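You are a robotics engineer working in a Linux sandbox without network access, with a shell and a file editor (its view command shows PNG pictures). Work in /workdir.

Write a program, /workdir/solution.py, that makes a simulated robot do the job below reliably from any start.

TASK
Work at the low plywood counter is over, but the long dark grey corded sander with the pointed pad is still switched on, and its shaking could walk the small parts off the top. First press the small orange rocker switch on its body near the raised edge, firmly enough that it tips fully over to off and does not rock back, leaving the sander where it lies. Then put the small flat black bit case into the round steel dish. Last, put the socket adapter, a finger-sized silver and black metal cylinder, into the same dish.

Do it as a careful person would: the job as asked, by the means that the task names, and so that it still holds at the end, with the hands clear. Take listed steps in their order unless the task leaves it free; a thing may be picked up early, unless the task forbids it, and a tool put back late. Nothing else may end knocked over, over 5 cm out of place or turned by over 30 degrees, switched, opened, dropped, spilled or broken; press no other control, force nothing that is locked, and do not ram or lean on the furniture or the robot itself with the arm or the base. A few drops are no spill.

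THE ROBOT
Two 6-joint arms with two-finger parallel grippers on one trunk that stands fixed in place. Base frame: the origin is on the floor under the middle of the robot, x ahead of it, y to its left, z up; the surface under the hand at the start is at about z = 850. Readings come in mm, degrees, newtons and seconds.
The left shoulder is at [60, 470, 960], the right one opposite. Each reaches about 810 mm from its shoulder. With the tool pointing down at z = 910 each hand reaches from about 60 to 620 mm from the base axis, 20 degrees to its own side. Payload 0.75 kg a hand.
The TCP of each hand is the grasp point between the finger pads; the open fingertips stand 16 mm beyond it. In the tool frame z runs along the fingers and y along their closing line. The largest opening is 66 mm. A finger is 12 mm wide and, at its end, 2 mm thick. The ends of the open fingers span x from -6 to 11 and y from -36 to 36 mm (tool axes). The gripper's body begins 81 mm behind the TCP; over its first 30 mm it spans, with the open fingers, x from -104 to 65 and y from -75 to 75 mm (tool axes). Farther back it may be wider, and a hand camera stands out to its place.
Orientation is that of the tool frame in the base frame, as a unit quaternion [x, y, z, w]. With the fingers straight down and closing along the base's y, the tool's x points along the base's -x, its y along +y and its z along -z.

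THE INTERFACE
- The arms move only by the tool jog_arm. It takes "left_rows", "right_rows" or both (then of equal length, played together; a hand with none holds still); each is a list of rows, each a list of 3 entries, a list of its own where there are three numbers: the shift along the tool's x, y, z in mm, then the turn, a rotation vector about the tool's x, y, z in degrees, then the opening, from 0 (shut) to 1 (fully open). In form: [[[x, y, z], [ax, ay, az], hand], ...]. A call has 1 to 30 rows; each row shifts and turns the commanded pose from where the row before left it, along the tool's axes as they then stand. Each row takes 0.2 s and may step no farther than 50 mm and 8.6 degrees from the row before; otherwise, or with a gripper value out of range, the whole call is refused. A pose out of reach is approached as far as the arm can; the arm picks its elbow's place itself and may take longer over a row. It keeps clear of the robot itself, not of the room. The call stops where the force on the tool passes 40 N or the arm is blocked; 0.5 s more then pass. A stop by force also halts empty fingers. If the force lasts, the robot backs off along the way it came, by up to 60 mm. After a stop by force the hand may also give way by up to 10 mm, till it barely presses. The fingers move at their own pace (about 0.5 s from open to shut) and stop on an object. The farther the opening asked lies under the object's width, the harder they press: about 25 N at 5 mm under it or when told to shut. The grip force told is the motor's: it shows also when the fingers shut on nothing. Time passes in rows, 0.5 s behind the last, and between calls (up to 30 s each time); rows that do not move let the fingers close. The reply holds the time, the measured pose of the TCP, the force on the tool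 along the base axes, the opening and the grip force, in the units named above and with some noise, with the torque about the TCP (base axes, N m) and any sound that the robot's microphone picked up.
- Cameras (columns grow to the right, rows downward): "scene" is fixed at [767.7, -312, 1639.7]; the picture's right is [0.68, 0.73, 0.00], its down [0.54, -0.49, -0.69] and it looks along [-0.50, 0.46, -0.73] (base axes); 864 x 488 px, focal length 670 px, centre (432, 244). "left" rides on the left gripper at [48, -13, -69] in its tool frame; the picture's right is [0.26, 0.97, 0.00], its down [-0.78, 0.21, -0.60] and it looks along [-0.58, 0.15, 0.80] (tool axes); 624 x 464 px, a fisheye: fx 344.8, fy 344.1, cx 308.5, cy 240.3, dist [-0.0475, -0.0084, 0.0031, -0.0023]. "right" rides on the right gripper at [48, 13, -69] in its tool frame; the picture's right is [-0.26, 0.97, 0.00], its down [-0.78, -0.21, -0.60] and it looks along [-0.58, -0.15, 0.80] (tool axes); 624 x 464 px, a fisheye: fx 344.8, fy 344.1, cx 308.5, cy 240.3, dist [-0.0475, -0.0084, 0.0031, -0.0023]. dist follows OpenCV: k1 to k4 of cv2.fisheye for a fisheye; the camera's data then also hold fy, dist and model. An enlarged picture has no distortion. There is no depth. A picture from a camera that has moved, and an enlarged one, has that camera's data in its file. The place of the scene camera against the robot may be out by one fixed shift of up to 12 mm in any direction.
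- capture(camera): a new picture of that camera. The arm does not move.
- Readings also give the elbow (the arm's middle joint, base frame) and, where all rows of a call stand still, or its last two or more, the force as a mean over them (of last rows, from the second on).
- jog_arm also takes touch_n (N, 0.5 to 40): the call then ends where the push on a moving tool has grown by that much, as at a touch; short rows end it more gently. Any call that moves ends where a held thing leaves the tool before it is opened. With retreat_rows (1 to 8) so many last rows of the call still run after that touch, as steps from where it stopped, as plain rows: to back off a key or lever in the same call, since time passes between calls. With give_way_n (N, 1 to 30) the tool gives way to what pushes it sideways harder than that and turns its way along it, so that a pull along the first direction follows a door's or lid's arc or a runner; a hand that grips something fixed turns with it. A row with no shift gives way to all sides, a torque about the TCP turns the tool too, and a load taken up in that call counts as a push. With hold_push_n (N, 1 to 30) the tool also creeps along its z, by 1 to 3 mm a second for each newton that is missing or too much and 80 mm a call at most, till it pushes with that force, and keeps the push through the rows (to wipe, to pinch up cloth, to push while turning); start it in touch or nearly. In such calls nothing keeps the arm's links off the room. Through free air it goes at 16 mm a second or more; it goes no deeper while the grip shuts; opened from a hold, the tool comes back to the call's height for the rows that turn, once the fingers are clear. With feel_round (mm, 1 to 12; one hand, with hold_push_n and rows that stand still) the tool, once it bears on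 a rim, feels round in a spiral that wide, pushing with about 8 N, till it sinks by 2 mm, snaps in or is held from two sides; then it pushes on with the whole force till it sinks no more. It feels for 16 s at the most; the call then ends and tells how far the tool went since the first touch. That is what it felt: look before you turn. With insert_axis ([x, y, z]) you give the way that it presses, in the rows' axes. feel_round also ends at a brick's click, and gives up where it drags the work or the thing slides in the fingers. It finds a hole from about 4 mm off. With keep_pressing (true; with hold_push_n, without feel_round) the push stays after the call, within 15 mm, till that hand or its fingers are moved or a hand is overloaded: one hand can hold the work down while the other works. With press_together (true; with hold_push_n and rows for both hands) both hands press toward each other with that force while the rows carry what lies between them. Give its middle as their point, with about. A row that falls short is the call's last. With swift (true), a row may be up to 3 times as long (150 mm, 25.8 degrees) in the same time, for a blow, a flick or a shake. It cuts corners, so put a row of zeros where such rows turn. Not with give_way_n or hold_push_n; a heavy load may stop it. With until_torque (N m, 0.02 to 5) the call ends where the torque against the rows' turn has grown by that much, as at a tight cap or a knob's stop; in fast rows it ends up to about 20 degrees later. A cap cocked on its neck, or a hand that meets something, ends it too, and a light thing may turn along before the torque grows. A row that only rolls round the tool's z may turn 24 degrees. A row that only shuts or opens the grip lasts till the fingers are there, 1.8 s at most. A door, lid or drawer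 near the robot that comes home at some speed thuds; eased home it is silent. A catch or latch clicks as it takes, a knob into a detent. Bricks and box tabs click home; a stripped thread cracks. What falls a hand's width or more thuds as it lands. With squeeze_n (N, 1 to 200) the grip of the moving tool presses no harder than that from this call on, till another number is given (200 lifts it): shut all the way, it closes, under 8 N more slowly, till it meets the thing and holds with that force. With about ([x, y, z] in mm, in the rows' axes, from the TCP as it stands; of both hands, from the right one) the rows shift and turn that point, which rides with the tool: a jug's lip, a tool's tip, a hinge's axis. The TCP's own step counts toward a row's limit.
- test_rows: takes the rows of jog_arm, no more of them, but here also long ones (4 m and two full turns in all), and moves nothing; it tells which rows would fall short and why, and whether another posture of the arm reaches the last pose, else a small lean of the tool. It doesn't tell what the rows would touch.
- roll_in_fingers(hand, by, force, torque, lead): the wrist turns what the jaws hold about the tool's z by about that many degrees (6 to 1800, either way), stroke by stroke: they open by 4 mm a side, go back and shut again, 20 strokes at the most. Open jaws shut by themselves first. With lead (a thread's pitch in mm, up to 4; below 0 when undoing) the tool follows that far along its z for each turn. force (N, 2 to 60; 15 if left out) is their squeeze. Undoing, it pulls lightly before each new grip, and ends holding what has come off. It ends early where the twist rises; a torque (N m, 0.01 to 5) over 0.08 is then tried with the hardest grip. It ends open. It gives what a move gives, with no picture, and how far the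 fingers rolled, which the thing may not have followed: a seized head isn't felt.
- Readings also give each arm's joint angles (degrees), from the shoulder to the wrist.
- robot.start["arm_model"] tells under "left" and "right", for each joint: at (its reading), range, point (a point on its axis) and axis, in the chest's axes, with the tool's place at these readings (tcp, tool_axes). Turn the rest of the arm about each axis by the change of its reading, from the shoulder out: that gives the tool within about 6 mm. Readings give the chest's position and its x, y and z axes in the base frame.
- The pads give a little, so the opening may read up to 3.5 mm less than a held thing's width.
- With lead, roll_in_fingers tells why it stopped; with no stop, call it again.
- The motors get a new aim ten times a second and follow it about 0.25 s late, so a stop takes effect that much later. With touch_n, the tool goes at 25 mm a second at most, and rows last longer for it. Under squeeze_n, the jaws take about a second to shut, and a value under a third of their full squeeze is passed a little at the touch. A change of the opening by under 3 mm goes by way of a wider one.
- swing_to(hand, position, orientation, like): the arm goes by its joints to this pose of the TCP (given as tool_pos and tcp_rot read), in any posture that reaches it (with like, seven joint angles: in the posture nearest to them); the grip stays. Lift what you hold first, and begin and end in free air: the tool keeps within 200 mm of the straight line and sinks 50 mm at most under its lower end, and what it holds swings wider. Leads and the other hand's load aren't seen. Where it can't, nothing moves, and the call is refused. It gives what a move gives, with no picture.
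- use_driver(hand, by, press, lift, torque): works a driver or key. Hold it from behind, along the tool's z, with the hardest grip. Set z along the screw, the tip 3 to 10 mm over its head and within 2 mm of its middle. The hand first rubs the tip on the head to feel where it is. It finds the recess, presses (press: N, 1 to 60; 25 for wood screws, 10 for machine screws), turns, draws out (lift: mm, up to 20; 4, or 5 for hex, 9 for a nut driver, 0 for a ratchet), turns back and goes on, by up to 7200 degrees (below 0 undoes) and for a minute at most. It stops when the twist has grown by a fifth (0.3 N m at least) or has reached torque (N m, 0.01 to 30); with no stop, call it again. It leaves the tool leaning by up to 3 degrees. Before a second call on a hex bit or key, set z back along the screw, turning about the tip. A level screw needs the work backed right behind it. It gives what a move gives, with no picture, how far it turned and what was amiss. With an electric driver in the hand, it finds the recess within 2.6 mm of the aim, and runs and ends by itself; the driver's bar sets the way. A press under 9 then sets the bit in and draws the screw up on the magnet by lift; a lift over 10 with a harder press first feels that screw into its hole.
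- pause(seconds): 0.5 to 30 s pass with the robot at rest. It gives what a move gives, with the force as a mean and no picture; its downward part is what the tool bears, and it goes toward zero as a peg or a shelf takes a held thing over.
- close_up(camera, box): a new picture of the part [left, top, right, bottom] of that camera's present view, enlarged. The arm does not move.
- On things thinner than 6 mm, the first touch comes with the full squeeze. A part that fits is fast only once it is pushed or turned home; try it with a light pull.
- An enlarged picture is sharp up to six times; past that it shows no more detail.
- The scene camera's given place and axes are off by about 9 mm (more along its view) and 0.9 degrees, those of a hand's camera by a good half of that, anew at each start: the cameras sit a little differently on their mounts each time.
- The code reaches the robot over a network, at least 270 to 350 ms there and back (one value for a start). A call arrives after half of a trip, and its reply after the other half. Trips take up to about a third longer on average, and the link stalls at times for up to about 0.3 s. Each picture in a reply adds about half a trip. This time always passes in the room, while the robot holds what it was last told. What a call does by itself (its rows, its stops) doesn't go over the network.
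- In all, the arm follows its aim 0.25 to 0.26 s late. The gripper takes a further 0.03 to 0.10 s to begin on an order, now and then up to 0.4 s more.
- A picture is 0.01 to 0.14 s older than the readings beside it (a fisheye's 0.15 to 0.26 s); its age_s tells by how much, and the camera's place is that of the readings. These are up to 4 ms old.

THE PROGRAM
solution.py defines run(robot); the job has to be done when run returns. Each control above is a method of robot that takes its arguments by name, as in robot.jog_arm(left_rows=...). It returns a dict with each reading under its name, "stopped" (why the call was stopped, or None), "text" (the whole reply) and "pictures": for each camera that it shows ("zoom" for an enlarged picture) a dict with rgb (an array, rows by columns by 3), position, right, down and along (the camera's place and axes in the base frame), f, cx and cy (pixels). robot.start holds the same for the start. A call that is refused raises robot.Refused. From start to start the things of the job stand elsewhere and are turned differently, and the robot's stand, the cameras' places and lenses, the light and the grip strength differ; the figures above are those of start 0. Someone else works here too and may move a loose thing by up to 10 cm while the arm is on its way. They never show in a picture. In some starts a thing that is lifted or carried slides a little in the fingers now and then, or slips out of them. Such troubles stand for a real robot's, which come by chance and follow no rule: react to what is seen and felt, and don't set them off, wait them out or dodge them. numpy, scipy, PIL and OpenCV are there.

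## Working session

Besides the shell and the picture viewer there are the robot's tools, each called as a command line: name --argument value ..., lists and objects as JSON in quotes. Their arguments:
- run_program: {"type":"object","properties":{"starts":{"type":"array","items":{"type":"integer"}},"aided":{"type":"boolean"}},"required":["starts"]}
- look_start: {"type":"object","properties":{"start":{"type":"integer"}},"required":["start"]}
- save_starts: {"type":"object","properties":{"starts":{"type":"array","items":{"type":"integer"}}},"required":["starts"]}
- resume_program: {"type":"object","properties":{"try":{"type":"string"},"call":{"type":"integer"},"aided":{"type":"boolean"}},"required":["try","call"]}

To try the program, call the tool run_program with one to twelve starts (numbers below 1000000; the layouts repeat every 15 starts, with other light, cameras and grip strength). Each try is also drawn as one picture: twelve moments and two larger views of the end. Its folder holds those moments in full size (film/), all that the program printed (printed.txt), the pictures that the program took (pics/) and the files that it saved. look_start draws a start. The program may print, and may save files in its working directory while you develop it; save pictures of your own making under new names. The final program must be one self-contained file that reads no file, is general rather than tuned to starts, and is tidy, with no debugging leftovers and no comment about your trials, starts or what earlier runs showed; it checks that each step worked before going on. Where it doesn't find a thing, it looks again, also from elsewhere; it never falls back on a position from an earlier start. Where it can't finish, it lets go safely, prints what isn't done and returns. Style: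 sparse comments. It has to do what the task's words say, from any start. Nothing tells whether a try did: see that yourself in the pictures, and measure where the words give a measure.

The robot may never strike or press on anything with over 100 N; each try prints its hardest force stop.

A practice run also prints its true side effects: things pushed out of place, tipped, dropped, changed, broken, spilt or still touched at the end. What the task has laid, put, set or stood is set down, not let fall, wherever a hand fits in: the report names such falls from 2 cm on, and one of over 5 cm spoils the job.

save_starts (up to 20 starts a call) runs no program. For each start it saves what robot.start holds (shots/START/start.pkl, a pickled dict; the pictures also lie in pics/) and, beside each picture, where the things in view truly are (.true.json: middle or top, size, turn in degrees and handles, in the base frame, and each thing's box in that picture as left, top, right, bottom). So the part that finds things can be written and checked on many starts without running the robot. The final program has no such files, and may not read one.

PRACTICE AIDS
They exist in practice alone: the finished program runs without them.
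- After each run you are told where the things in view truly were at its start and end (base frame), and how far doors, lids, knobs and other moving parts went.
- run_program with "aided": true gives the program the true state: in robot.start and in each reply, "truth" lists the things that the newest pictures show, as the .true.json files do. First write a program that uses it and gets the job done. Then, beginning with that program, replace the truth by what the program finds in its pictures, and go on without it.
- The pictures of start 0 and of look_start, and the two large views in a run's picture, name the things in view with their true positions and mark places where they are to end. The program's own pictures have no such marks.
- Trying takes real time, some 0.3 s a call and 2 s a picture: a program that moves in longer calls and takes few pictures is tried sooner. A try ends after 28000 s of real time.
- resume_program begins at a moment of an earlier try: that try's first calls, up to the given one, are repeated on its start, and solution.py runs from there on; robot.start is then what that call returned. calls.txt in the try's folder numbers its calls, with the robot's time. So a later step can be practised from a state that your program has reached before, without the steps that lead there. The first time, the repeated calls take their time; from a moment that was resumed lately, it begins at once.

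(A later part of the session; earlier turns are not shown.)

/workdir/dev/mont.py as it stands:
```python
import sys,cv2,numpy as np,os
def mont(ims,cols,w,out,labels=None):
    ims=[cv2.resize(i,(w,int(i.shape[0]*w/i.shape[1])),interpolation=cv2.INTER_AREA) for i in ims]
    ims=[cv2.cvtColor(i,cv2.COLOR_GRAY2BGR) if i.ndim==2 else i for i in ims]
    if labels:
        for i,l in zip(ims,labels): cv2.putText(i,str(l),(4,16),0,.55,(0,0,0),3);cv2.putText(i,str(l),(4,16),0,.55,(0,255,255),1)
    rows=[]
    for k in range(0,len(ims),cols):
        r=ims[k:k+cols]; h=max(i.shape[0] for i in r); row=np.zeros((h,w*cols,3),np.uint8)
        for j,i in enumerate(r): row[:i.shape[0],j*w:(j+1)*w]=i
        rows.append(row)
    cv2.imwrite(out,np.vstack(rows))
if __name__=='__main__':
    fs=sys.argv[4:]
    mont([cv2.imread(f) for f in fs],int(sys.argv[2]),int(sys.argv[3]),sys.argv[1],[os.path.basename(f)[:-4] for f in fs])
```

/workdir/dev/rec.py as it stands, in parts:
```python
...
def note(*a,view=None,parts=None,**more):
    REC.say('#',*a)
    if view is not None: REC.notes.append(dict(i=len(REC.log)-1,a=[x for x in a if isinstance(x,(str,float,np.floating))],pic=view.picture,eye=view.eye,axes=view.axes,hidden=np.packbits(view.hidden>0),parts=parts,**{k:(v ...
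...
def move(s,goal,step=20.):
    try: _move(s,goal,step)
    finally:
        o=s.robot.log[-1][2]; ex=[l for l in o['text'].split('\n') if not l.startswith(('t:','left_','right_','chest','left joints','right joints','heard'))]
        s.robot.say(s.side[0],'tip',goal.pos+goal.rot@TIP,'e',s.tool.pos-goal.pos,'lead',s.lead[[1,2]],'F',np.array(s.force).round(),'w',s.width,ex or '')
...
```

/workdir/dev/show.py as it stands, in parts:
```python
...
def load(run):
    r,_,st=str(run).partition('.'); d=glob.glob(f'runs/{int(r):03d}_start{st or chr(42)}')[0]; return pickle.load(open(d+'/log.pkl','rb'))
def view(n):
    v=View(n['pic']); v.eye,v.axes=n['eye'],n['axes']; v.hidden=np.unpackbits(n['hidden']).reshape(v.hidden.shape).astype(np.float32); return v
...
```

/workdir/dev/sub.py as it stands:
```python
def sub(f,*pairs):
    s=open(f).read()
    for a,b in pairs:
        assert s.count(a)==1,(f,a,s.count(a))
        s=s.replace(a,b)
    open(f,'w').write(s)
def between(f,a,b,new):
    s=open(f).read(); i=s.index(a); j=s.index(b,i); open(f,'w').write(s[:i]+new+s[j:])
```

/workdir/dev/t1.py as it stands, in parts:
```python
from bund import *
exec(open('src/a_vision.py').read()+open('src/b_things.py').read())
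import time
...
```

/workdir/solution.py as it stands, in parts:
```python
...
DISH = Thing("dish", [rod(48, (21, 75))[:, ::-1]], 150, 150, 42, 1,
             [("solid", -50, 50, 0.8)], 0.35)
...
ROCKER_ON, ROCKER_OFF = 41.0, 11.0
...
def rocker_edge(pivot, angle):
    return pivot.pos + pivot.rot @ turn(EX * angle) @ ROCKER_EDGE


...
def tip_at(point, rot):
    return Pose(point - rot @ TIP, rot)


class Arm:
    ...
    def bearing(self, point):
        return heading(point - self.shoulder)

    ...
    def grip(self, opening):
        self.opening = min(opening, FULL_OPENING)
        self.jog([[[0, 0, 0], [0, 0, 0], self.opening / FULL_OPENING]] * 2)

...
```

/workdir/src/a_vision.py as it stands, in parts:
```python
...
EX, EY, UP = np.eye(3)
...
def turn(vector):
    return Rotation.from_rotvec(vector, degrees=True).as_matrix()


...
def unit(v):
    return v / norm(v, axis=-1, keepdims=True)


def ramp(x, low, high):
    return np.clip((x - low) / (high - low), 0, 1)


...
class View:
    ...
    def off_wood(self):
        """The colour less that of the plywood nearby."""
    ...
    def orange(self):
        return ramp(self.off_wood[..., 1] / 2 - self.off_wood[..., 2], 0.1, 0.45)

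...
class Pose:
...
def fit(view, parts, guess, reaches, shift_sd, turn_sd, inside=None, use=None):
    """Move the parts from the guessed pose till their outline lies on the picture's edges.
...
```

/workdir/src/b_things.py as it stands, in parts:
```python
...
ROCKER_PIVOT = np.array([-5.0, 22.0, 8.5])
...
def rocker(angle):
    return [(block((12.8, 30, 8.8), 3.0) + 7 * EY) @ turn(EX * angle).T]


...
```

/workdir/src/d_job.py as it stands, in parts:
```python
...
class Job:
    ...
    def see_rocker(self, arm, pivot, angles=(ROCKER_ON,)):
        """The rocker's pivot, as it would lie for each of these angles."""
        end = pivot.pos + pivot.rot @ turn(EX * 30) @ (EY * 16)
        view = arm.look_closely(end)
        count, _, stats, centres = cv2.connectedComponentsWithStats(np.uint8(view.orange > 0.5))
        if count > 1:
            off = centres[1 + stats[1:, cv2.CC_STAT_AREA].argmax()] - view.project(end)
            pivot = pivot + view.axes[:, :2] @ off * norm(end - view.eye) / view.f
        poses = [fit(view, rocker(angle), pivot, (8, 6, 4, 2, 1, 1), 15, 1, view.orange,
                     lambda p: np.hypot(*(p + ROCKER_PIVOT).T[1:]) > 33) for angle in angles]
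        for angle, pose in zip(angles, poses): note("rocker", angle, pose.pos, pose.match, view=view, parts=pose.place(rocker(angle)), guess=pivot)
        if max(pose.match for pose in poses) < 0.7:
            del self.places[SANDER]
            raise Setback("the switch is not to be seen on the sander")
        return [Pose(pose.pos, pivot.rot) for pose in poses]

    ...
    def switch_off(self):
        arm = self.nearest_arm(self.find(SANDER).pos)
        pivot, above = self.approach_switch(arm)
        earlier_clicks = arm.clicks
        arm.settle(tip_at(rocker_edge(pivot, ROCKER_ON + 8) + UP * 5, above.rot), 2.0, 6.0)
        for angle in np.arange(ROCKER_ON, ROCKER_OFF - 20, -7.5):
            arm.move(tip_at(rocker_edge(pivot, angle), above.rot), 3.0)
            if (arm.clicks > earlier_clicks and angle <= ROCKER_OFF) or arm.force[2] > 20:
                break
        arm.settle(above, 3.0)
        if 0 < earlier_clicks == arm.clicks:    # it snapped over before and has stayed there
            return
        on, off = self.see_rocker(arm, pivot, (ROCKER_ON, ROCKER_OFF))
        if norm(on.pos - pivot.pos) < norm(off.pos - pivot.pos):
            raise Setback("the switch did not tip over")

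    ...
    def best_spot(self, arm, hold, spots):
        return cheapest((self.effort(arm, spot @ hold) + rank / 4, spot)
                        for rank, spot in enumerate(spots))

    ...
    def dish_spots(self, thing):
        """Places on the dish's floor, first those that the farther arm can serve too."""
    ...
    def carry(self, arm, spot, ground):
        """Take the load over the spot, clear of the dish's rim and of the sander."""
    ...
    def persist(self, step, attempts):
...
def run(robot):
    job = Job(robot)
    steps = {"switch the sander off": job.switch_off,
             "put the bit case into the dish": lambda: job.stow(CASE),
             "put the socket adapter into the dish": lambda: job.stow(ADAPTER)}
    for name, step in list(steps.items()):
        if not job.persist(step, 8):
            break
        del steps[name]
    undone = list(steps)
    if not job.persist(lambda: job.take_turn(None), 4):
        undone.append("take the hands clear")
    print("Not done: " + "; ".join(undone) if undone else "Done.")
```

View /workdir/dev/v.png

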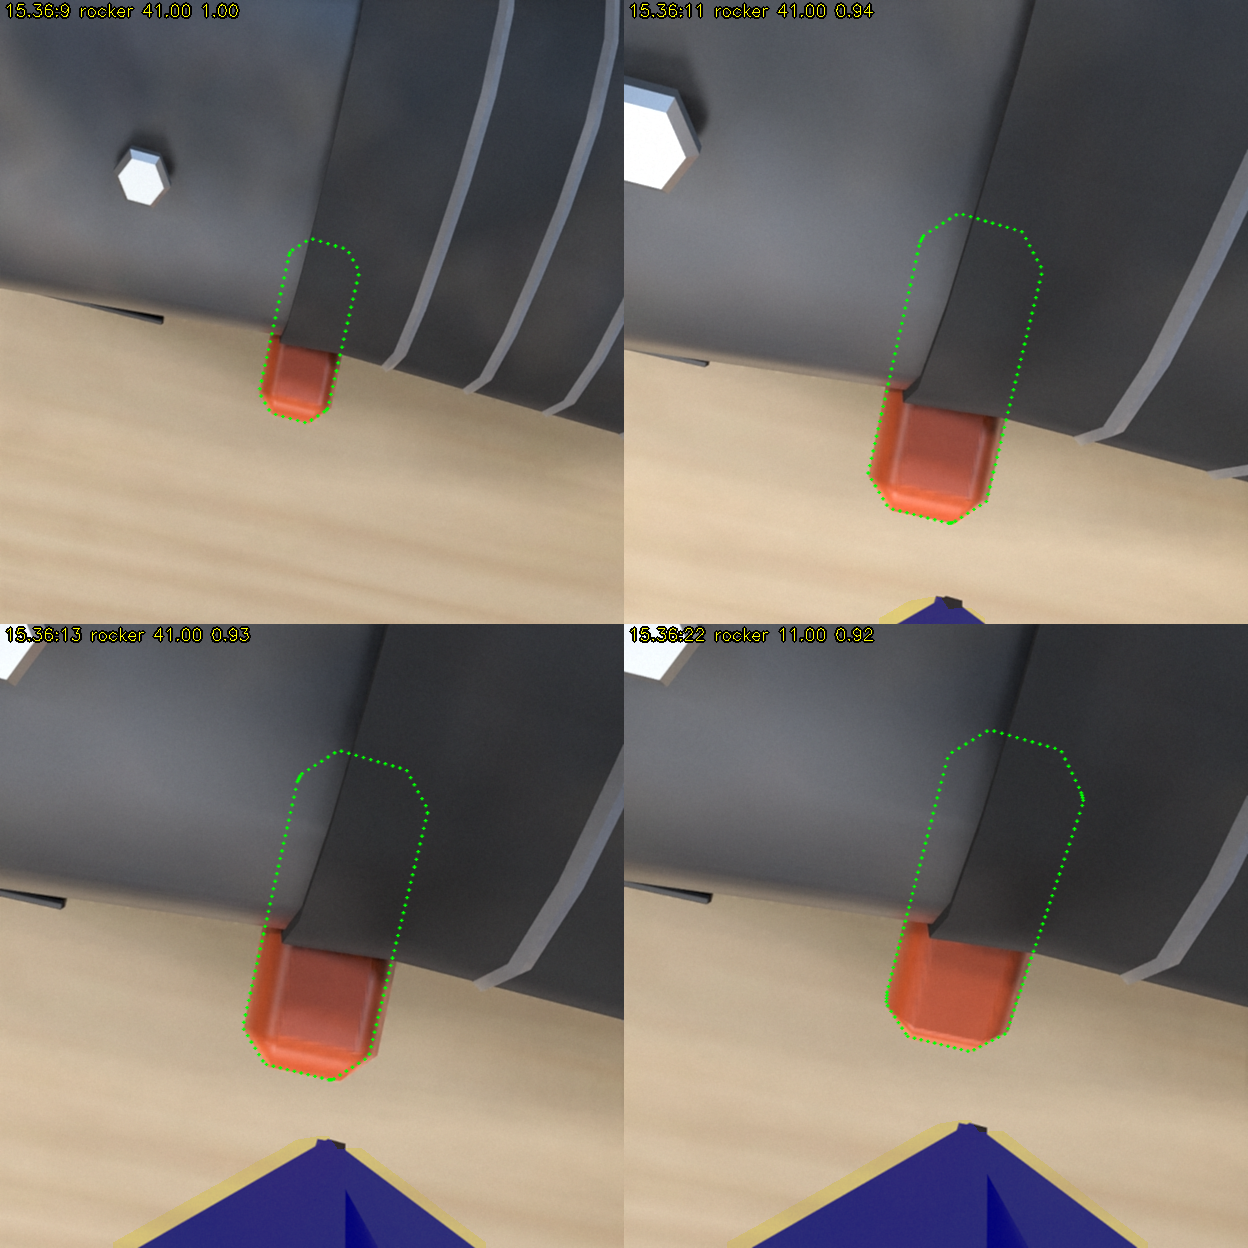

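```bash
cd /workdir && cat > dev/rk.py <<'E'
from show import *
D=[]
for d in sorted(glob.glob('runs/01[1-5]_*/log.pkl')):
    N=[n for n in pickle.load(open(d,'rb'))[1] if n['a'][0]=='rocker']
    k=[i for i,n in enumerate(N) if n['a'][1]==11][0]
    D.append((d[5:-8],[(view(n),n) for n in (N[k-4],N[k-3],N[k-2],N[k])]))
for lo,hi in ((.1,.45),(.08,.3),(.06,.22),(.05,.16)):
    R=[];M=[]
    for d,VN in D:
        P=[]
        for v,n in VN:
            o=ramp(v.off_wood[...,1]/2-v.off_wood[...,2],lo,hi)
            p=fit(v,rocker(n['a'][1]),Pose(*n['guess']),(8,6,4,2,1,1),15,1,o,lambda p:np.hypot(*(p+ROCKER_PIVOT).T[1:])>33); P.append(p.pos); M.append(p.match)
        ray=unit(P[2]-VN[2][0].eye)
        R.append(((P[0]-P[2])@ray,(P[1]-P[2])@ray,(P[3]-P[2])@ray,P[2][2]))
    R=np.array(R); print(lo,hi,'mean',R.mean(0).round(2).tolist(),'sd',R.std(0).round(2).tolist(),'worst',np.sort(abs(R[:,2]))[-4:],np.sort(M)[:3].round(2).tolist())
E
python3 dev/rk.py
```

```text
0.1 0.45 mean [2.59, 0.72, 0.15, 891.6] sd [2.05, 1.76, 1.14, 2.26] worst [0.8 1.1 4.9 5.7] [0.83, 0.9, 0.92]
0.08 0.3 mean [2.75, 0.89, 0.16, 891.74] sd [2.19, 1.49, 0.33, 2.07] worst [0.6 0.6 1.1 1.2] [0.85, 0.92, 0.93]
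0.06 0.22 mean [2.73, 0.89, 0.15, 891.74] sd [2.16, 1.5, 0.33, 2.07] worst [0.6 0.7 1.  1.1] [0.9, 0.93, 0.95]
0.05 0.16 mean [2.72, 0.9, 0.15, 891.74] sd [2.13, 1.51, 0.33, 2.07] worst [0.6 0.7 1.  1.1] [0.9, 0.95, 0.95]
```

```bash
cd /workdir && python3 - <<'E'
import sys; sys.path.insert(0,'dev')
from sub import *
sub('src/a_vision.py',("self.off_wood[..., 2], 0.1, 0.45)","self.off_wood[..., 2], 0.06, 0.26)"))
sub('src/d_job.py',("view.orange > 0.5","view.orange == 1"),
('''            arm.move(tip_at(rocker_edge(pivot, angle), above.rot), 3.0)
            if (arm.clicks > earlier_clicks and angle <= ROCKER_OFF) or arm.force[2] > 20:
                break
''','''            snapped, aim = arm.clicks > earlier_clicks, tip_at(rocker_edge(pivot, angle), above.rot)
            arm.move(aim, 3.0)
            held_up = angle < ROCKER_ON - 10 and arm.reading.pos[2] - aim.pos[2] > 4.5
            if snapped or held_up or arm.force[2] > 20:
                break
'''),("job.persist(step, 8)","job.persist(step, 12)"))
E
cat > dev/drop.py <<'E'

DROPPED=[]; _lid=Job.lay_in_dish
def lid(self,arm):
    t=arm.load
    if t not in DROPPED:
        DROPPED.append(t); rng=np.random.default_rng(int(abs(sum(self.robot.start['left_tool_pos']))*10)+len(DROPPED))
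        dish=self.places[DISH]; spot=self.best_spot(arm,arm.held.inverse,self.dish_spots(t))[1]
        r=rng.choice([55,72,82,90,100]); a=rng.choice([0,40,70,90])*(1 if arm.side=='left' else -1)*(1 if dish.pos[0]<320 else -1)
        d=turn(UP*(arm.bearing(dish.pos)+180+a*(1 if dish.pos[0]>=320 else -1)*(-1 if dish.pos[0]>=320 else 1)))@EX
        note('DROP',t.name,r,a,spot.yaw,dish.pos+r*d)
        self.carry(arm,Pose(np.r_[(dish.pos+r*d)[:2],spot.pos[2]],spot.rot),dish.pos[2]-21)
        arm.grip(arm.width+8); arm.grip(0)
    _lid(self,arm)
Job.lay_in_dish=lid
E
sh dev/mk.sh dev/rec.py dev/drop.py; python3 -m py_compile solution.py
```

```text
(no output)
```

run_program --starts '[45,47,48,49,50,51,53,54,56,59]' --aided true

```text
start 45: the program ran to its end; ended at 266 s after 130 calls; force stops 0; side effects: socket driver was dropped, not set down; bit case was let fall 3 cm into its place; socket adapter was let fall 5 cm into its place; picture: runs/016_start45/film.png
truly, at the start (base frame, mm): detail sander switch middle [531.0, 220.0, 899.0], turned to 30.0 degrees (shut 0.0, open 30.0); bit case middle [383.0, -48.0, 858.0], turned 164.0 degrees; steel parts dish middle [344.0, 142.0, 871.0], turned 107.0 degrees; socket adapter middle [214.0, -97.0, 861.0], turned -98.0 degrees; detail sander middle [500.0, 215.0, 883.0], turned -90.0 degrees; laser measure power button middle [570.0, -266.0, 884.0], slid to -0.0 (shut 0.0, open 4.0); laser measure measure button middle [570.0, -290.0, 884.0], slid to -0.0 (shut 0.0, open 4.0); digital level middle [495.0, -354.0, 875.0], turned -90.0 degrees; laser measure middle [570.0, -304.0, 864.0], turned -90.0 degrees
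truly, at the end (base frame, mm): detail sander switch middle [533.0, 220.0, 894.0], turned to -0.0 degrees (shut 0.0, open 30.0); bit case middle [307.0, 147.0, 885.0], turned 78.0 degrees; steel parts dish middle [344.0, 142.0, 871.0], turned 107.0 degrees; socket adapter middle [229.0, 185.0, 860.0], turned -105.0 degrees; pine cleat first screw middle [520.0, -675.0, 900.0], slid to 0.0 (shut 0.0, open 20.0); digital level middle [495.0, -354.0, 875.0], turned -90.0 degrees; digital level power button middle [495.0, -277.0, 906.0], slid to -0.0 (shut 0.0, open 4.0); pine cleat middle [520.0, -710.0, 869.0], turned -90.0 degrees; detail sander middle [500.0, 215.0, 883.0], turned -90.0 degrees; laser measure measure button middle [570.0, -290.0, 884.0], slid to -0.0 (shut 0.0, open 4.0); laser measure middle [570.0, -304.0, 864.0], turned -90.0 degrees; laser measure power button middle [570.0, -266.0, 884.0], slid to -0.0 (shut 0.0, open 4.0); old batten middle [610.0, -710.0, 869.0], turned -90.0 degrees
truly, parts that move: detail sander switch turns from 0 (shut) to 30 (open) degrees: 30 at the start, -0 to 30 on the way, -0 at the end; laser measure power button slides from 0 (shut) to 4 (open) mm: -0 at the start, -0 to -0 on the way, -0 at the end; laser measure measure button slides from 0 (shut) to 4 (open) mm: -0 at the start, -0 to -0 on the way, -0 at the end; digital level power button slides from 0 (shut) to 4 (open) mm: -0 at the start, -0 to -0 on the way, -0 at the end; moisture meter power button slides from 0 (shut) to 4 (open) mm: -0 at the start, -0 to -0 on the way, -0 at the end; screw gun direction switch slides from -4 (shut) to 4 (open) mm: 0 at the start, 0 to 0 on the way, 0 at the end; screw gun trigger slides from 0 (shut) to 7 (open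) mm: -0 at the start, -0 to -0 on the way, -0 at the end; screw gun chuck turns from 0 (shut) to 360 (open) degrees: 0 at the start, 0 to 0 on the way, 0 at the end
Setback: the bit case is not in the fingers
Setback: the bit case is not where it was seen
Setback: the bit case is not where it was seen
The bit case went into the dish, but can't be made out there.
Setback: the socket adapter is not in the fingers
Done.

start 47: the program ran to its end; ended at 340 s after 202 calls; force stops 0; side effects: none; picture: runs/016_start47/film.png
truly, at the start (base frame, mm): detail sander switch middle [530.0, 270.0, 899.0], turned to 30.0 degrees (shut 0.0, open 30.0); bit case middle [546.0, 58.0, 858.0], turned -180.0 degrees; steel parts dish middle [337.0, 171.0, 871.0], turned -40.0 degrees; socket adapter middle [406.0, -20.0, 861.0], turned -15.0 degrees; detail sander middle [500.0, 265.0, 883.0], turned -90.0 degrees; pine cleat first screw middle [520.0, -625.0, 900.0], slid to 0.0 (shut 0.0, open 20.0); digital level middle [495.0, -311.0, 875.0], turned -90.0 degrees; digital level power button middle [495.0, -234.0, 906.0], slid to -0.0 (shut 0.0, open 4.0); pine cleat second screw middle [520.0, -695.0, 900.0], slid to 0.0 (shut 0.0, open 20.0); pine cleat middle [520.0, -660.0, 869.0], turned -90.0 degrees; laser measure measure button middle [570.0, -246.0, 884.0], slid to -0.0 (shut 0.0, open 4.0)
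truly, at the end (base frame, mm): detail sander switch middle [533.0, 270.0, 894.0], turned to 0.1 degrees (shut 0.0, open 30.0); bit case middle [324.0, 175.0, 872.0], turned 67.0 degrees; steel parts dish middle [337.0, 171.0, 871.0], turned -40.0 degrees; socket adapter middle [366.0, 159.0, 874.0], turned 68.0 degrees; pine cleat first screw middle [520.0, -625.0, 900.0], slid to 0.0 (shut 0.0, open 20.0); pine cleat second screw middle [520.0, -695.0, 900.0], slid to 0.0 (shut 0.0, open 20.0); pine cleat middle [520.0, -660.0, 869.0], turned -90.0 degrees; digital level middle [495.0, -311.0, 875.0], turned -90.0 degrees; detail sander middle [500.0, 265.0, 883.0], turned -90.0 degrees; digital level power button middle [495.0, -234.0, 906.0], slid to -0.0 (shut 0.0, open 4.0); old batten middle [610.0, -660.0, 869.0], turned -90.0 degrees; laser measure middle [570.0, -260.0, 864.0], turned -90.0 degrees; laser measure measure button middle [570.0, -246.0, 884.0], slid to -0.0 (shut 0.0, open 4.0); laser measure power button middle [570.0, -222.0, 884.0], slid to -0.0 (shut 0.0, open 4.0)
truly, parts that move: detail sander switch turns from 0 (shut) to 30 (open) degrees: 30 at the start, 0.1 to 30 on the way, 0.1 at the end; pine cleat first screw slides from 0 (shut) to 20 (open) mm: 0 at the start, 0 to 0 on the way, 0 at the end; digital level power button slides from 0 (shut) to 4 (open) mm: -0 at the start, -0 to -0 on the way, -0 at the end; pine cleat second screw slides from 0 (shut) to 20 (open) mm: 0 at the start, 0 to 0 on the way, 0 at the end; laser measure measure button slides from 0 (shut) to 4 (open) mm: -0 at the start, -0 to -0 on the way, -0 at the end; laser measure power button slides from 0 (shut) to 4 (open) mm: -0 at the start, -0 to -0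 on the way, -0 at the end; moisture meter power button slides from 0 (shut) to 4 (open) mm: -0 at the start, -0 to -0 on the way, -0 at the end
Setback: the bit case is not in the fingers
Setback: something is in the way at the bit case
Setback: the left arm was stopped in row 1 (left hand): the held thing left the tool; the commanded pose is now the measured one
Setback: the bit case has moved
Setback: the left arm was stopped in row 7 (left hand): the held thing left the tool; the commanded pose is now the measured one
Setback: the socket adapter is not in the fingers
Done.

start 48: the program ran to its end; ended at 378 s after 185 calls; force stops 0; side effects: none; picture: runs/016_start48/film.png
truly, at the start (base frame, mm): detail sander switch middle [531.0, 270.0, 899.0], turned to 30.0 degrees (shut 0.0, open 30.0); bit case middle [432.0, -183.0, 858.0], turned -140.0 degrees; steel parts dish middle [334.0, 129.0, 871.0], turned 91.0 degrees; socket adapter middle [279.0, -204.0, 861.0], turned 24.0 degrees; digital level power button middle [495.0, -327.0, 906.0], slid to -0.0 (shut 0.0, open 4.0); laser measure power button middle [570.0, -316.0, 884.0], slid to -0.0 (shut 0.0, open 4.0); laser measure measure button middle [570.0, -340.0, 884.0], slid to -0.0 (shut 0.0, open 4.0); digital level middle [495.0, -404.0, 875.0], turned -90.0 degrees
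truly, at the end (base frame, mm): detail sander switch middle [533.0, 270.0, 894.0], turned to -0.0 degrees (shut 0.0, open 30.0); bit case middle [231.0, 43.0, 858.0], turned -113.0 degrees; steel parts dish middle [337.0, 128.0, 871.0], turned 87.0 degrees; socket adapter middle [262.0, -208.0, 860.0], turned 58.0 degrees; digital level middle [495.0, -403.0, 875.0], turned -91.0 degrees; pine cleat first screw middle [520.0, -625.0, 900.0], slid to 0.0 (shut 0.0, open 20.0); digital level power button middle [496.0, -326.0, 906.0], slid to -0.0 (shut 0.0, open 4.0); pine cleat middle [520.0, -660.0, 869.0], turned -90.0 degrees; pine cleat second screw middle [520.0, -695.0, 900.0], slid to 0.0 (shut 0.0, open 20.0); detail sander middle [500.0, 265.0, 883.0], turned -90.0 degrees; laser measure measure button middle [570.0, -340.0, 884.0], slid to -0.0 (shut 0.0, open 4.0); laser measure middle [570.0, -354.0, 864.0], turned -90.0 degrees; laser measure power button middle [570.0, -316.0, 884.0], slid to -0.0 (shut 0.0, open 4.0); old batten middle [610.0, -660.0, 869.0], turned -90.0 degrees; moisture meter middle [650.0, -361.0, 863.0], turned -90.0 degrees
truly, parts that move: detail sander switch turns from 0 (shut) to 30 (open) degrees: 30 at the start, -0 to 30 on the way, -0 at the end; digital level power button slides from 0 (shut) to 4 (open) mm: -0 at the start, -0 to -0 on the way, -0 at the end; laser measure power button slides from 0 (shut) to 4 (open) mm: -0 at the start, -0 to -0 on the way, -0 at the end; laser measure measure button slides from 0 (shut) to 4 (open) mm: -0 at the start, -0 to -0 on the way, -0 at the end; moisture meter power button slides from 0 (shut) to 4 (open) mm: -0 at the start, -0 to -0 on the way, -0 at the end; screw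 gun trigger slides from 0 (shut) to 7 (open) mm: -0 at the start, -0 to -0 on the way, -0 at the end; screw gun chuck turns from 0 (shut) to 360 (open) degrees: 0 at the start, 0 to 0 on the way, 0 at the end; screw gun direction switch slides from -4 (shut) to 4 (open) mm: 0 at the start, 0 to 0 on the way, 0 at the end
Setback: the bit case is not in the fingers
Setback: the bit case catches on something
Setback: the bit case has moved
Setback: the bit case has moved
Setback: the bit case has moved
Setback: the bit case has moved
Setback: the bit case has moved
Setback: the bit case has moved
Setback: the bit case has moved
Setback: the bit case has moved
Setback: the bit case has moved
Setback: the bit case has moved
Not done: put the bit case into the dish; put the socket adapter into the dish

start 49: the program ran to its end; ended at 1371 s after 688 calls; force stops 0; side effects: bit case is still touched; picture: runs/016_start49/film.png
truly, at the start (base frame, mm): detail sander switch middle [531.0, 220.0, 899.0], turned to 30.0 degrees (shut 0.0, open 30.0); bit case middle [552.0, -104.0, 858.0], turned -138.0 degrees; steel parts dish middle [350.0, 92.0, 871.0], turned -155.0 degrees; socket adapter middle [320.0, -158.0, 861.0], turned -75.0 degrees; digital level power button middle [527.0, -323.0, 906.0], slid to -0.0 (shut 0.0, open 4.0); laser measure power button middle [602.0, -312.0, 884.0], slid to -0.0 (shut 0.0, open 4.0); digital level middle [527.0, -400.0, 875.0], turned -90.0 degrees; detail sander middle [500.0, 215.0, 883.0], turned -90.0 degrees
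truly, at the end (base frame, mm): detail sander switch middle [533.0, 220.0, 894.0], turned to 0.1 degrees (shut 0.0, open 30.0); bit case middle [180.0, 129.0, 849.0], turned -90.0 degrees; steel parts dish middle [333.0, 186.0, 871.0], turned -151.0 degrees; socket adapter middle [320.0, -158.0, 861.0], turned -75.0 degrees; pine cleat first screw middle [520.0, -675.0, 900.0], slid to 0.0 (shut 0.0, open 20.0); digital level middle [527.0, -400.0, 875.0], turned -90.0 degrees; digital level power button middle [527.0, -323.0, 906.0], slid to -0.0 (shut 0.0, open 4.0); pine cleat middle [520.0, -710.0, 869.0], turned -90.0 degrees; detail sander middle [500.0, 215.0, 883.0], turned -90.0 degrees; laser measure measure button middle [602.0, -336.0, 884.0], slid to -0.0 (shut 0.0, open 4.0); laser measure middle [602.0, -350.0, 864.0], turned -90.0 degrees; laser measure power button middle [602.0, -312.0, 884.0], slid to -0.0 (shut 0.0, open 4.0); old batten middle [610.0, -710.0, 869.0], turned -90.0 degrees
truly, parts that move: detail sander switch turns from 0 (shut) to 30 (open) degrees: 30 at the start, 0.1 to 30 on the way, 0.1 at the end; digital level power button slides from 0 (shut) to 4 (open) mm: -0 at the start, -0 to -0 on the way, -0 at the end; laser measure power button slides from 0 (shut) to 4 (open) mm: -0 at the start, -0 to -0 on the way, -0 at the end; laser measure measure button slides from 0 (shut) to 4 (open) mm: -0 at the start, -0 to -0 on the way, -0 at the end; moisture meter power button slides from 0 (shut) to 4 (open) mm: -0 at the start, -0 to -0 on the way, -0 at the end; screw gun direction switch slides from -4 (shut) to 4 (open) mm: 0 at the start, 0 to 0 on the way, 0 at the end; screw gun trigger slides from 0 (shut) to 7 (open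) mm: -0 at the start, -0 to -0 on the way, -0 at the end; screw gun chuck turns from 0 (shut) to 360 (open) degrees: 0 at the start, 0 to 0 on the way, 0 at the end
Setback: the bit case is not in the fingers
Setback: the bit case is nowhere to be seen
Setback: the bit case is nowhere to be seen
Setback: the bit case is nowhere to be seen
Setback: the bit case is nowhere to be seen
Setback: the bit case is nowhere to be seen
Setback: the bit case is nowhere to be seen
Setback: the bit case is nowhere to be seen
Setback: the bit case is nowhere to be seen
Setback: the bit case is nowhere to be seen
Setback: the bit case is nowhere to be seen
Setback: the bit case is nowhere to be seen
Not done: put the bit case into the dish; put the socket adapter into the dish

start 50: the program ran to its end; ended at 947 s after 438 calls; force stops 0; side effects: bit case was dropped, not set down; bit case was let fall 5 cm into its place; picture: runs/016_start50/film.png
truly, at the start (base frame, mm): detail sander switch middle [531.0, 170.0, 899.0], turned to 30.0 degrees (shut 0.0, open 30.0); bit case middle [440.0, -68.0, 858.0], turned 24.0 degrees; steel parts dish middle [276.0, 43.0, 871.0], turned -56.0 degrees; socket adapter middle [219.0, -298.0, 861.0], turned -118.0 degrees; digital level power button middle [495.0, -441.0, 906.0], slid to -0.0 (shut 0.0, open 4.0); detail sander middle [500.0, 165.0, 883.0], turned -90.0 degrees
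truly, at the end (base frame, mm): detail sander switch middle [533.0, 170.0, 894.0], turned to 0.1 degrees (shut 0.0, open 30.0); bit case middle [315.0, -70.0, 870.0], turned 10.0 degrees; steel parts dish middle [276.0, 43.0, 871.0], turned -56.0 degrees; socket adapter middle [219.0, -298.0, 861.0], turned -118.0 degrees; digital level power button middle [495.0, -441.0, 906.0], slid to -0.0 (shut 0.0, open 4.0); digital level middle [495.0, -518.0, 875.0], turned -90.0 degrees; laser measure measure button middle [570.0, -454.0, 884.0], slid to -0.0 (shut 0.0, open 4.0); laser measure power button middle [570.0, -430.0, 884.0], slid to -0.0 (shut 0.0, open 4.0); laser measure middle [570.0, -468.0, 864.0], turned -90.0 degrees; pine cleat first screw middle [520.0, -725.0, 900.0], slid to 0.0 (shut 0.0, open 20.0); pine cleat middle [520.0, -760.0, 869.0], turned -90.0 degrees; moisture meter power button middle [650.0, -427.0, 882.0], slid to -0.0 (shut 0.0, open 4.0); moisture meter middle [650.0, -475.0, 863.0], turned -90.0 degrees; detail sander middle [500.0, 165.0, 883.0], turned -90.0 degrees; old batten middle [610.0, -760.0, 869.0], turned -90.0 degrees
truly, parts that move: detail sander switch turns from 0 (shut) to 30 (open) degrees: 30 at the start, 0.1 to 30 on the way, 0.1 at the end; digital level power button slides from 0 (shut) to 4 (open) mm: -0 at the start, -0 to -0 on the way, -0 at the end; moisture meter power button slides from 0 (shut) to 4 (open) mm: -0 at the start, -0 to -0 on the way, -0 at the end; laser measure measure button slides from 0 (shut) to 4 (open) mm: -0 at the start, -0 to -0 on the way, -0 at the end; laser measure power button slides from 0 (shut) to 4 (open) mm: -0 at the start, -0 to -0 on the way, -0 at the end;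 screw gun direction switch slides from -4 (shut) to 4 (open) mm: 0 at the start, 0 to 0 on the way, 0 at the end; screw gun trigger slides from 0 (shut) to 7 (open) mm: -0 at the start, -0 to -0 on the way, -0 at the end; screw gun chuck turns from 0 (shut) to 360 (open) degrees: 0 at the start, 0 to 0 on the way, 0 at the end
Setback: the bit case is not in the fingers
Setback: the bit case is nowhere to be seen
Setback: the bit case is not where it was seen
Setback: the bit case is nowhere to be seen
Setback: the bit case is not where it was seen
Setback: the bit case is nowhere to be seen
Setback: the bit case is not where it was seen
Setback: the bit case is nowhere to be seen
Setback: the bit case is not where it was seen
Setback: the bit case is nowhere to be seen
Setback: the bit case is not where it was seen
Setback: the bit case is nowhere to be seen
Not done: put the bit case into the dish; put the socket adapter into the dish

start 51: the program ran to its end; ended at 414 s after 223 calls; force stops 0; side effects: socket driver is still touched; bit case was let fall 4 cm into its place; socket adapter was let fall 4 cm into its place; picture: runs/016_start51/film.png
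truly, at the start (base frame, mm): detail sander switch middle [530.0, 270.0, 899.0], turned to 30.0 degrees (shut 0.0, open 30.0); bit case middle [452.0, 36.0, 858.0], turned 127.0 degrees; steel parts dish middle [300.0, 329.0, 871.0], turned 121.0 degrees; socket adapter middle [268.0, 115.0, 861.0], turned -15.0 degrees; detail sander middle [500.0, 265.0, 883.0], turned -90.0 degrees; pine cleat first screw middle [520.0, -625.0, 900.0], slid to 0.0 (shut 0.0, open 20.0); digital level middle [495.0, -269.0, 875.0], turned -90.0 degrees; pine cleat second screw middle [520.0, -695.0, 900.0], slid to 0.0 (shut 0.0, open 20.0); pine cleat middle [520.0, -660.0, 869.0], turned -90.0 degrees; digital level power button middle [495.0, -192.0, 906.0], slid to -0.0 (shut 0.0, open 4.0)
truly, at the end (base frame, mm): detail sander switch middle [533.0, 270.0, 894.0], turned to 0.1 degrees (shut 0.0, open 30.0); bit case middle [296.0, 463.0, 870.0], turned 40.0 degrees; steel parts dish middle [300.0, 329.0, 871.0], turned 121.0 degrees; socket adapter middle [182.0, 412.0, 853.0], turned -143.0 degrees; pine cleat first screw middle [520.0, -625.0, 900.0], slid to 0.0 (shut 0.0, open 20.0); pine cleat middle [520.0, -660.0, 869.0], turned -90.0 degrees; pine cleat second screw middle [520.0, -695.0, 900.0], slid to 0.0 (shut 0.0, open 20.0); detail sander middle [500.0, 265.0, 883.0], turned -90.0 degrees; digital level middle [495.0, -269.0, 875.0], turned -90.0 degrees; old batten middle [610.0, -660.0, 869.0], turned -90.0 degrees; digital level power button middle [495.0, -192.0, 906.0], slid to -0.0 (shut 0.0, open 4.0); laser measure middle [570.0, -219.0, 864.0], turned -90.0 degrees
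truly, parts that move: detail sander switch turns from 0 (shut) to 30 (open) degrees: 30 at the start, 0.1 to 30 on the way, 0.1 at the end; pine cleat first screw slides from 0 (shut) to 20 (open) mm: 0 at the start, 0 to 0 on the way, 0 at the end; pine cleat second screw slides from 0 (shut) to 20 (open) mm: 0 at the start, 0 to 0 on the way, 0 at the end; digital level power button slides from 0 (shut) to 4 (open) mm: -0 at the start, -0 to -0 on the way, -0 at the end; laser measure power button slides from 0 (shut) to 4 (open) mm: -0 at the start, -0 to -0 on the way, -0 at the end; laser measure measure button slides from 0 (shut) to 4 (open) mm: -0 at the start, -0 to -0 on the way, -0 at the end; moisture meter power button slides from 0 (shut) to 4 (open) mm: -0 at the start, -0 to -0 on the way, -0 at the end; screw gun direction switch slides from -4 (shut) to 4 (open) mm: 0 at the start, 0 to 0 on the way, 0 at the end
Setback: the bit case is not in the fingers
Setback: the bit case is not where it was seen
Setback: the bit case is not where it was seen
Setback: the bit case is not where it was seen
Setback: the bit case is not where it was seen
The bit case went into the dish, but can't be made out there.
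Setback: the socket adapter is not in the fingers
The socket adapter went into the dish, but can't be made out there.
Done.

start 53: the program ran to its end; ended at 238 s after 145 calls; force stops 0; side effects: none; picture: runs/016_start53/film.png
truly, at the start (base frame, mm): bit case middle [526.0, -60.0, 858.0], turned -96.0 degrees; steel parts dish middle [306.0, 57.0, 871.0], turned 63.0 degrees; socket adapter middle [346.0, -235.0, 861.0], turned -24.0 degrees; detail sander middle [500.0, 165.0, 883.0], turned -90.0 degrees
truly, at the end (base frame, mm): detail sander switch middle [533.0, 170.0, 894.0], turned to 0.1 degrees (shut 0.0, open 30.0); bit case middle [291.0, 64.0, 872.0], turned -113.0 degrees; steel parts dish middle [306.0, 57.0, 871.0], turned 63.0 degrees; socket adapter middle [332.0, 44.0, 874.0], turned 65.0 degrees; digital level middle [550.0, -450.0, 875.0], turned -90.0 degrees; pine cleat middle [520.0, -760.0, 869.0], turned -90.0 degrees; laser measure measure button middle [625.0, -386.0, 884.0], slid to -0.0 (shut 0.0, open 4.0); laser measure middle [625.0, -400.0, 864.0], turned -90.0 degrees; laser measure power button middle [625.0, -362.0, 884.0], slid to -0.0 (shut 0.0, open 4.0); old batten middle [610.0, -760.0, 869.0], turned -90.0 degrees; detail sander middle [500.0, 165.0, 883.0], turned -90.0 degrees
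truly, parts that move: laser measure measure button slides from 0 (shut) to 4 (open) mm: -0 at the start, -0 to -0 on the way, -0 at the end; laser measure power button slides from 0 (shut) to 4 (open) mm: -0 at the start, -0 to -0 on the way, -0 at the end; detail sander switch turns from 0 (shut) to 30 (open) degrees: 30 at the start, 0.1 to 30 on the way, 0.1 at the end; digital level power button slides from 0 (shut) to 4 (open) mm: -0 at the start, -0 to -0 on the way, -0 at the end; moisture meter power button slides from 0 (shut) to 4 (open) mm: -0 at the start, -0 to -0 on the way, -0 at the end
Setback: the bit case is not in the fingers
Setback: the socket adapter is not in the fingers
Done.

start 54: the program ran to its end; ended at 1532 s after 749 calls; force stops 0; side effects: socket driver is still touched; socket driver was dropped, not set down; bit case was let fall 2 cm into its place; socket adapter was let fall 9 cm into its place; picture: runs/016_start54/film.png
truly, at the start (base frame, mm): detail sander switch middle [531.0, 220.0, 899.0], turned to 30.0 degrees (shut 0.0, open 30.0); bit case middle [503.0, -132.0, 858.0], turned 26.0 degrees; steel parts dish middle [348.0, 75.0, 871.0], turned 78.0 degrees; socket adapter middle [304.0, -228.0, 861.0], turned -97.0 degrees; detail sander middle [500.0, 215.0, 883.0], turned -90.0 degrees; digital level power button middle [495.0, -401.0, 906.0], slid to -0.0 (shut 0.0, open 4.0)
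truly, at the end (base frame, mm): detail sander switch middle [533.0, 220.0, 894.0], turned to 0.1 degrees (shut 0.0, open 30.0); bit case middle [291.0, -25.0, 878.0], turned 63.0 degrees; steel parts dish middle [348.0, 75.0, 871.0], turned 78.0 degrees; socket adapter middle [153.0, 80.0, 843.0], turned 179.0 degrees; digital level middle [495.0, -478.0, 875.0], turned -90.0 degrees; digital level power button middle [495.0, -401.0, 906.0], slid to -0.0 (shut 0.0, open 4.0); pine cleat first screw middle [520.0, -675.0, 900.0], slid to 0.0 (shut 0.0, open 20.0); laser measure measure button middle [570.0, -414.0, 884.0], slid to -0.0 (shut 0.0, open 4.0); laser measure middle [570.0, -428.0, 864.0], turned -90.0 degrees; laser measure power button middle [570.0, -390.0, 884.0], slid to -0.0 (shut 0.0, open 4.0); pine cleat middle [520.0, -710.0, 869.0], turned -90.0 degrees; pine cleat second screw middle [520.0, -745.0, 900.0], slid to 0.0 (shut 0.0, open 20.0); detail sander middle [500.0, 215.0, 883.0], turned -90.0 degrees; moisture meter middle [650.0, -435.0, 863.0], turned -90.0 degrees; old batten middle [610.0, -710.0, 869.0], turned -90.0 degrees; moisture meter power button middle [650.0, -387.0, 882.0], slid to -0.0 (shut 0.0, open 4.0)
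truly, parts that move: detail sander switch turns from 0 (shut) to 30 (open) degrees: 30 at the start, 0.1 to 30 on the way, 0.1 at the end; digital level power button slides from 0 (shut) to 4 (open) mm: -0 at the start, -0 to -0 on the way, -0 at the end; pine cleat first screw slides from 0 (shut) to 20 (open) mm: 0 at the start, 0 to 0 on the way, 0 at the end; laser measure measure button slides from 0 (shut) to 4 (open) mm: -0 at the start, -0 to -0 on the way, -0 at the end; laser measure power button slides from 0 (shut) to 4 (open) mm: -0 at the start, -0 to -0 on the way, -0 at the end; moisture meter power button slides from 0 (shut) to 4 (open) mm: -0 at the start, -0 to -0 on the way, -0 at the end; screw gun trigger slides from 0 (shut) to 7 (open) mm: -0 at the start, -0 to -0 on the way, -0 at the end; screw gun chuck turns from 0 (shut) to 360 (open) degrees: 0 at the start, 0 to 0 on the way, 0 at the end
Setback: the bit case is not in the fingers
The bit case went into the dish, but can't be made out there.
Setback: the socket adapter is not in the fingers
Setback: the socket adapter is nowhere to be seen
Setback: the socket adapter is nowhere to be seen
Setback: the socket adapter is nowhere to be seen
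Setback: the socket adapter is nowhere to be seen
Setback: the socket adapter is nowhere to be seen
Setback: the socket adapter is nowhere to be seen
Setback: the socket adapter is nowhere to be seen
Setback: the socket adapter is nowhere to be seen
Setback: the socket adapter is nowhere to be seen
Setback: the socket adapter is nowhere to be seen
Setback: the socket adapter is nowhere to be seen
Not done: put the socket adapter into the dish

start 56: the program ran to its end; ended at 386 s after 213 calls; force stops 0; side effects: sorting dish was pushed out of place; socket driver was dropped, not set down; socket adapter was let fall 7 cm into its place; picture: runs/016_start56/film.png
truly, at the start (base frame, mm): detail sander switch middle [531.0, 170.0, 899.0], turned to 30.0 degrees (shut 0.0, open 30.0); bit case middle [427.0, -191.0, 858.0], turned 33.0 degrees; steel parts dish middle [341.0, -11.0, 871.0], turned 45.0 degrees; socket adapter middle [380.0, -282.0, 861.0], turned -48.0 degrees; digital level power button middle [527.0, -373.0, 906.0], slid to -0.0 (shut 0.0, open 4.0)
truly, at the end (base frame, mm): detail sander switch middle [533.0, 170.0, 894.0], turned to -0.0 degrees (shut 0.0, open 30.0); bit case middle [324.0, 81.0, 874.0], turned 69.0 degrees; steel parts dish middle [303.0, 88.0, 875.0], turned 27.0 degrees; digital level middle [527.0, -450.0, 875.0], turned -90.0 degrees; digital level power button middle [527.0, -373.0, 906.0], slid to -0.0 (shut 0.0, open 4.0); laser measure measure button middle [602.0, -386.0, 884.0], slid to -0.0 (shut 0.0, open 4.0); pine cleat middle [520.0, -760.0, 869.0], turned -90.0 degrees; laser measure middle [602.0, -400.0, 864.0], turned -90.0 degrees; laser measure power button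 middle [602.0, -362.0, 884.0], slid to -0.0 (shut 0.0, open 4.0); detail sander middle [500.0, 165.0, 883.0], turned -90.0 degrees; old batten middle [610.0, -760.0, 869.0], turned -90.0 degrees; moisture meter middle [682.0, -407.0, 863.0], turned -90.0 degrees
truly, parts that move: detail sander switch turns from 0 (shut) to 30 (open) degrees: 30 at the start, -0 to 30 on the way, -0 at the end; digital level power button slides from 0 (shut) to 4 (open) mm: -0 at the start, -0 to -0 on the way, -0 at the end; pine cleat first screw slides from 0 (shut) to 20 (open) mm: 0 at the start, 0 to 0 on the way, 0 at the end; laser measure measure button slides from 0 (shut) to 4 (open) mm: -0 at the start, -0 to -0 on the way, -0 at the end; pine cleat second screw slides from 0 (shut) to 20 (open) mm: 0 at the start, 0 to 0 on the way, 0 at the end; laser measure power button slides from 0 (shut) to 4 (open) mm: -0 at the start, -0 to -0 on the way, -0 at the end; moisture meter power button slides from 0 (shut) to 4 (open) mm: -0 at the start, -0 to -0 on the way, -0 at the end; screw gun direction switch slides from -4 (shut) to 4 (open) mm: 0 at the start, 0 to 0 on the way, 0 at the end
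Setback: the bit case is not in the fingers
Setback: the dish has moved
Setback: the socket adapter is not in the fingers
Setback: the fingers do not get down beside the socket adapter
Setback: the dish has moved
Setback: the socket adapter is not in the fingers
The socket adapter went into the dish, but can't be made out there.
Done.

start 59: the program ran to its end; ended at 453 s after 216 calls; force stops 0; side effects: none; picture: runs/016_start59/film.png
truly, at the start (base frame, mm): bit case middle [400.0, -208.0, 858.0], turned 135.0 degrees; steel parts dish middle [372.0, 101.0, 871.0], turned -160.0 degrees; socket adapter middle [456.0, -93.0, 861.0], turned 39.0 degrees; detail sander middle [550.0, 165.0, 883.0], turned -90.0 degrees
truly, at the end (base frame, mm): detail sander switch middle [583.0, 170.0, 894.0], turned to -0.0 degrees (shut 0.0, open 30.0); bit case middle [184.0, -85.0, 54.0], turned 100.0 degrees; steel parts dish middle [372.0, 101.0, 871.0], turned -160.0 degrees; socket adapter middle [456.0, -93.0, 861.0], turned 39.0 degrees; digital level middle [520.0, -450.0, 875.0], turned -90.0 degrees; laser measure measure button middle [595.0, -386.0, 884.0], slid to -0.0 (shut 0.0, open 4.0); laser measure middle [595.0, -400.0, 864.0], turned -90.0 degrees; laser measure power button middle [595.0, -362.0, 884.0], slid to -0.0 (shut 0.0, open 4.0); pine cleat middle [570.0, -760.0, 869.0], turned -90.0 degrees; moisture meter middle [672.0, -403.0, 863.0], turned -107.0 degrees
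truly, parts that move: detail sander switch turns from 0 (shut) to 30 (open) degrees: 30 at the start, -0 to 30 on the way, -0 at the end; moisture meter power button slides from 0 (shut) to 4 (open) mm: -0 at the start, -0 to -0 on the way, -0 at the end; laser measure power button slides from 0 (shut) to 4 (open) mm: -0 at the start, -0 to -0 on the way, -0 at the end; pine cleat second screw slides from 0 (shut) to 20 (open) mm: 0 at the start, 0 to 0 on the way, 0 at the end; digital level power button slides from 0 (shut) to 4 (open) mm: -0 at the start, -0 to -0 on the way, -0 at the end; laser measure measure button slides from 0 (shut) to 4 (open) mm: -0 at the start, -0 to -0 on the way, -0 at the end; pine cleat first screw slides from 0 (shut) to 20 (open) mm: 0 at the start, 0 to 0 on the way, 0 at the end; screw gun direction switch slides from -4 (shut) to 4 (open) mm: 0 at the start, 0 to 0 on the way, 0 at the end
Setback: the bit case is not where it was seen
Setback: the bit case is not where it was seen
Setback: the bit case is not where it was seen
Setback: the bit case sits askew in the fingers
Setback: the bit case has moved
Setback: the bit case has moved
Setback: the bit case has moved
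Setback: the bit case has moved
Setback: the bit case is not where it was seen
Setback: the bit case is nowhere to be seen
Setback: the bit case is not where it was seen
Setback: the bit case is not where it was seen
Not done: put the bit case into the dish; put the socket adapter into the dish
```

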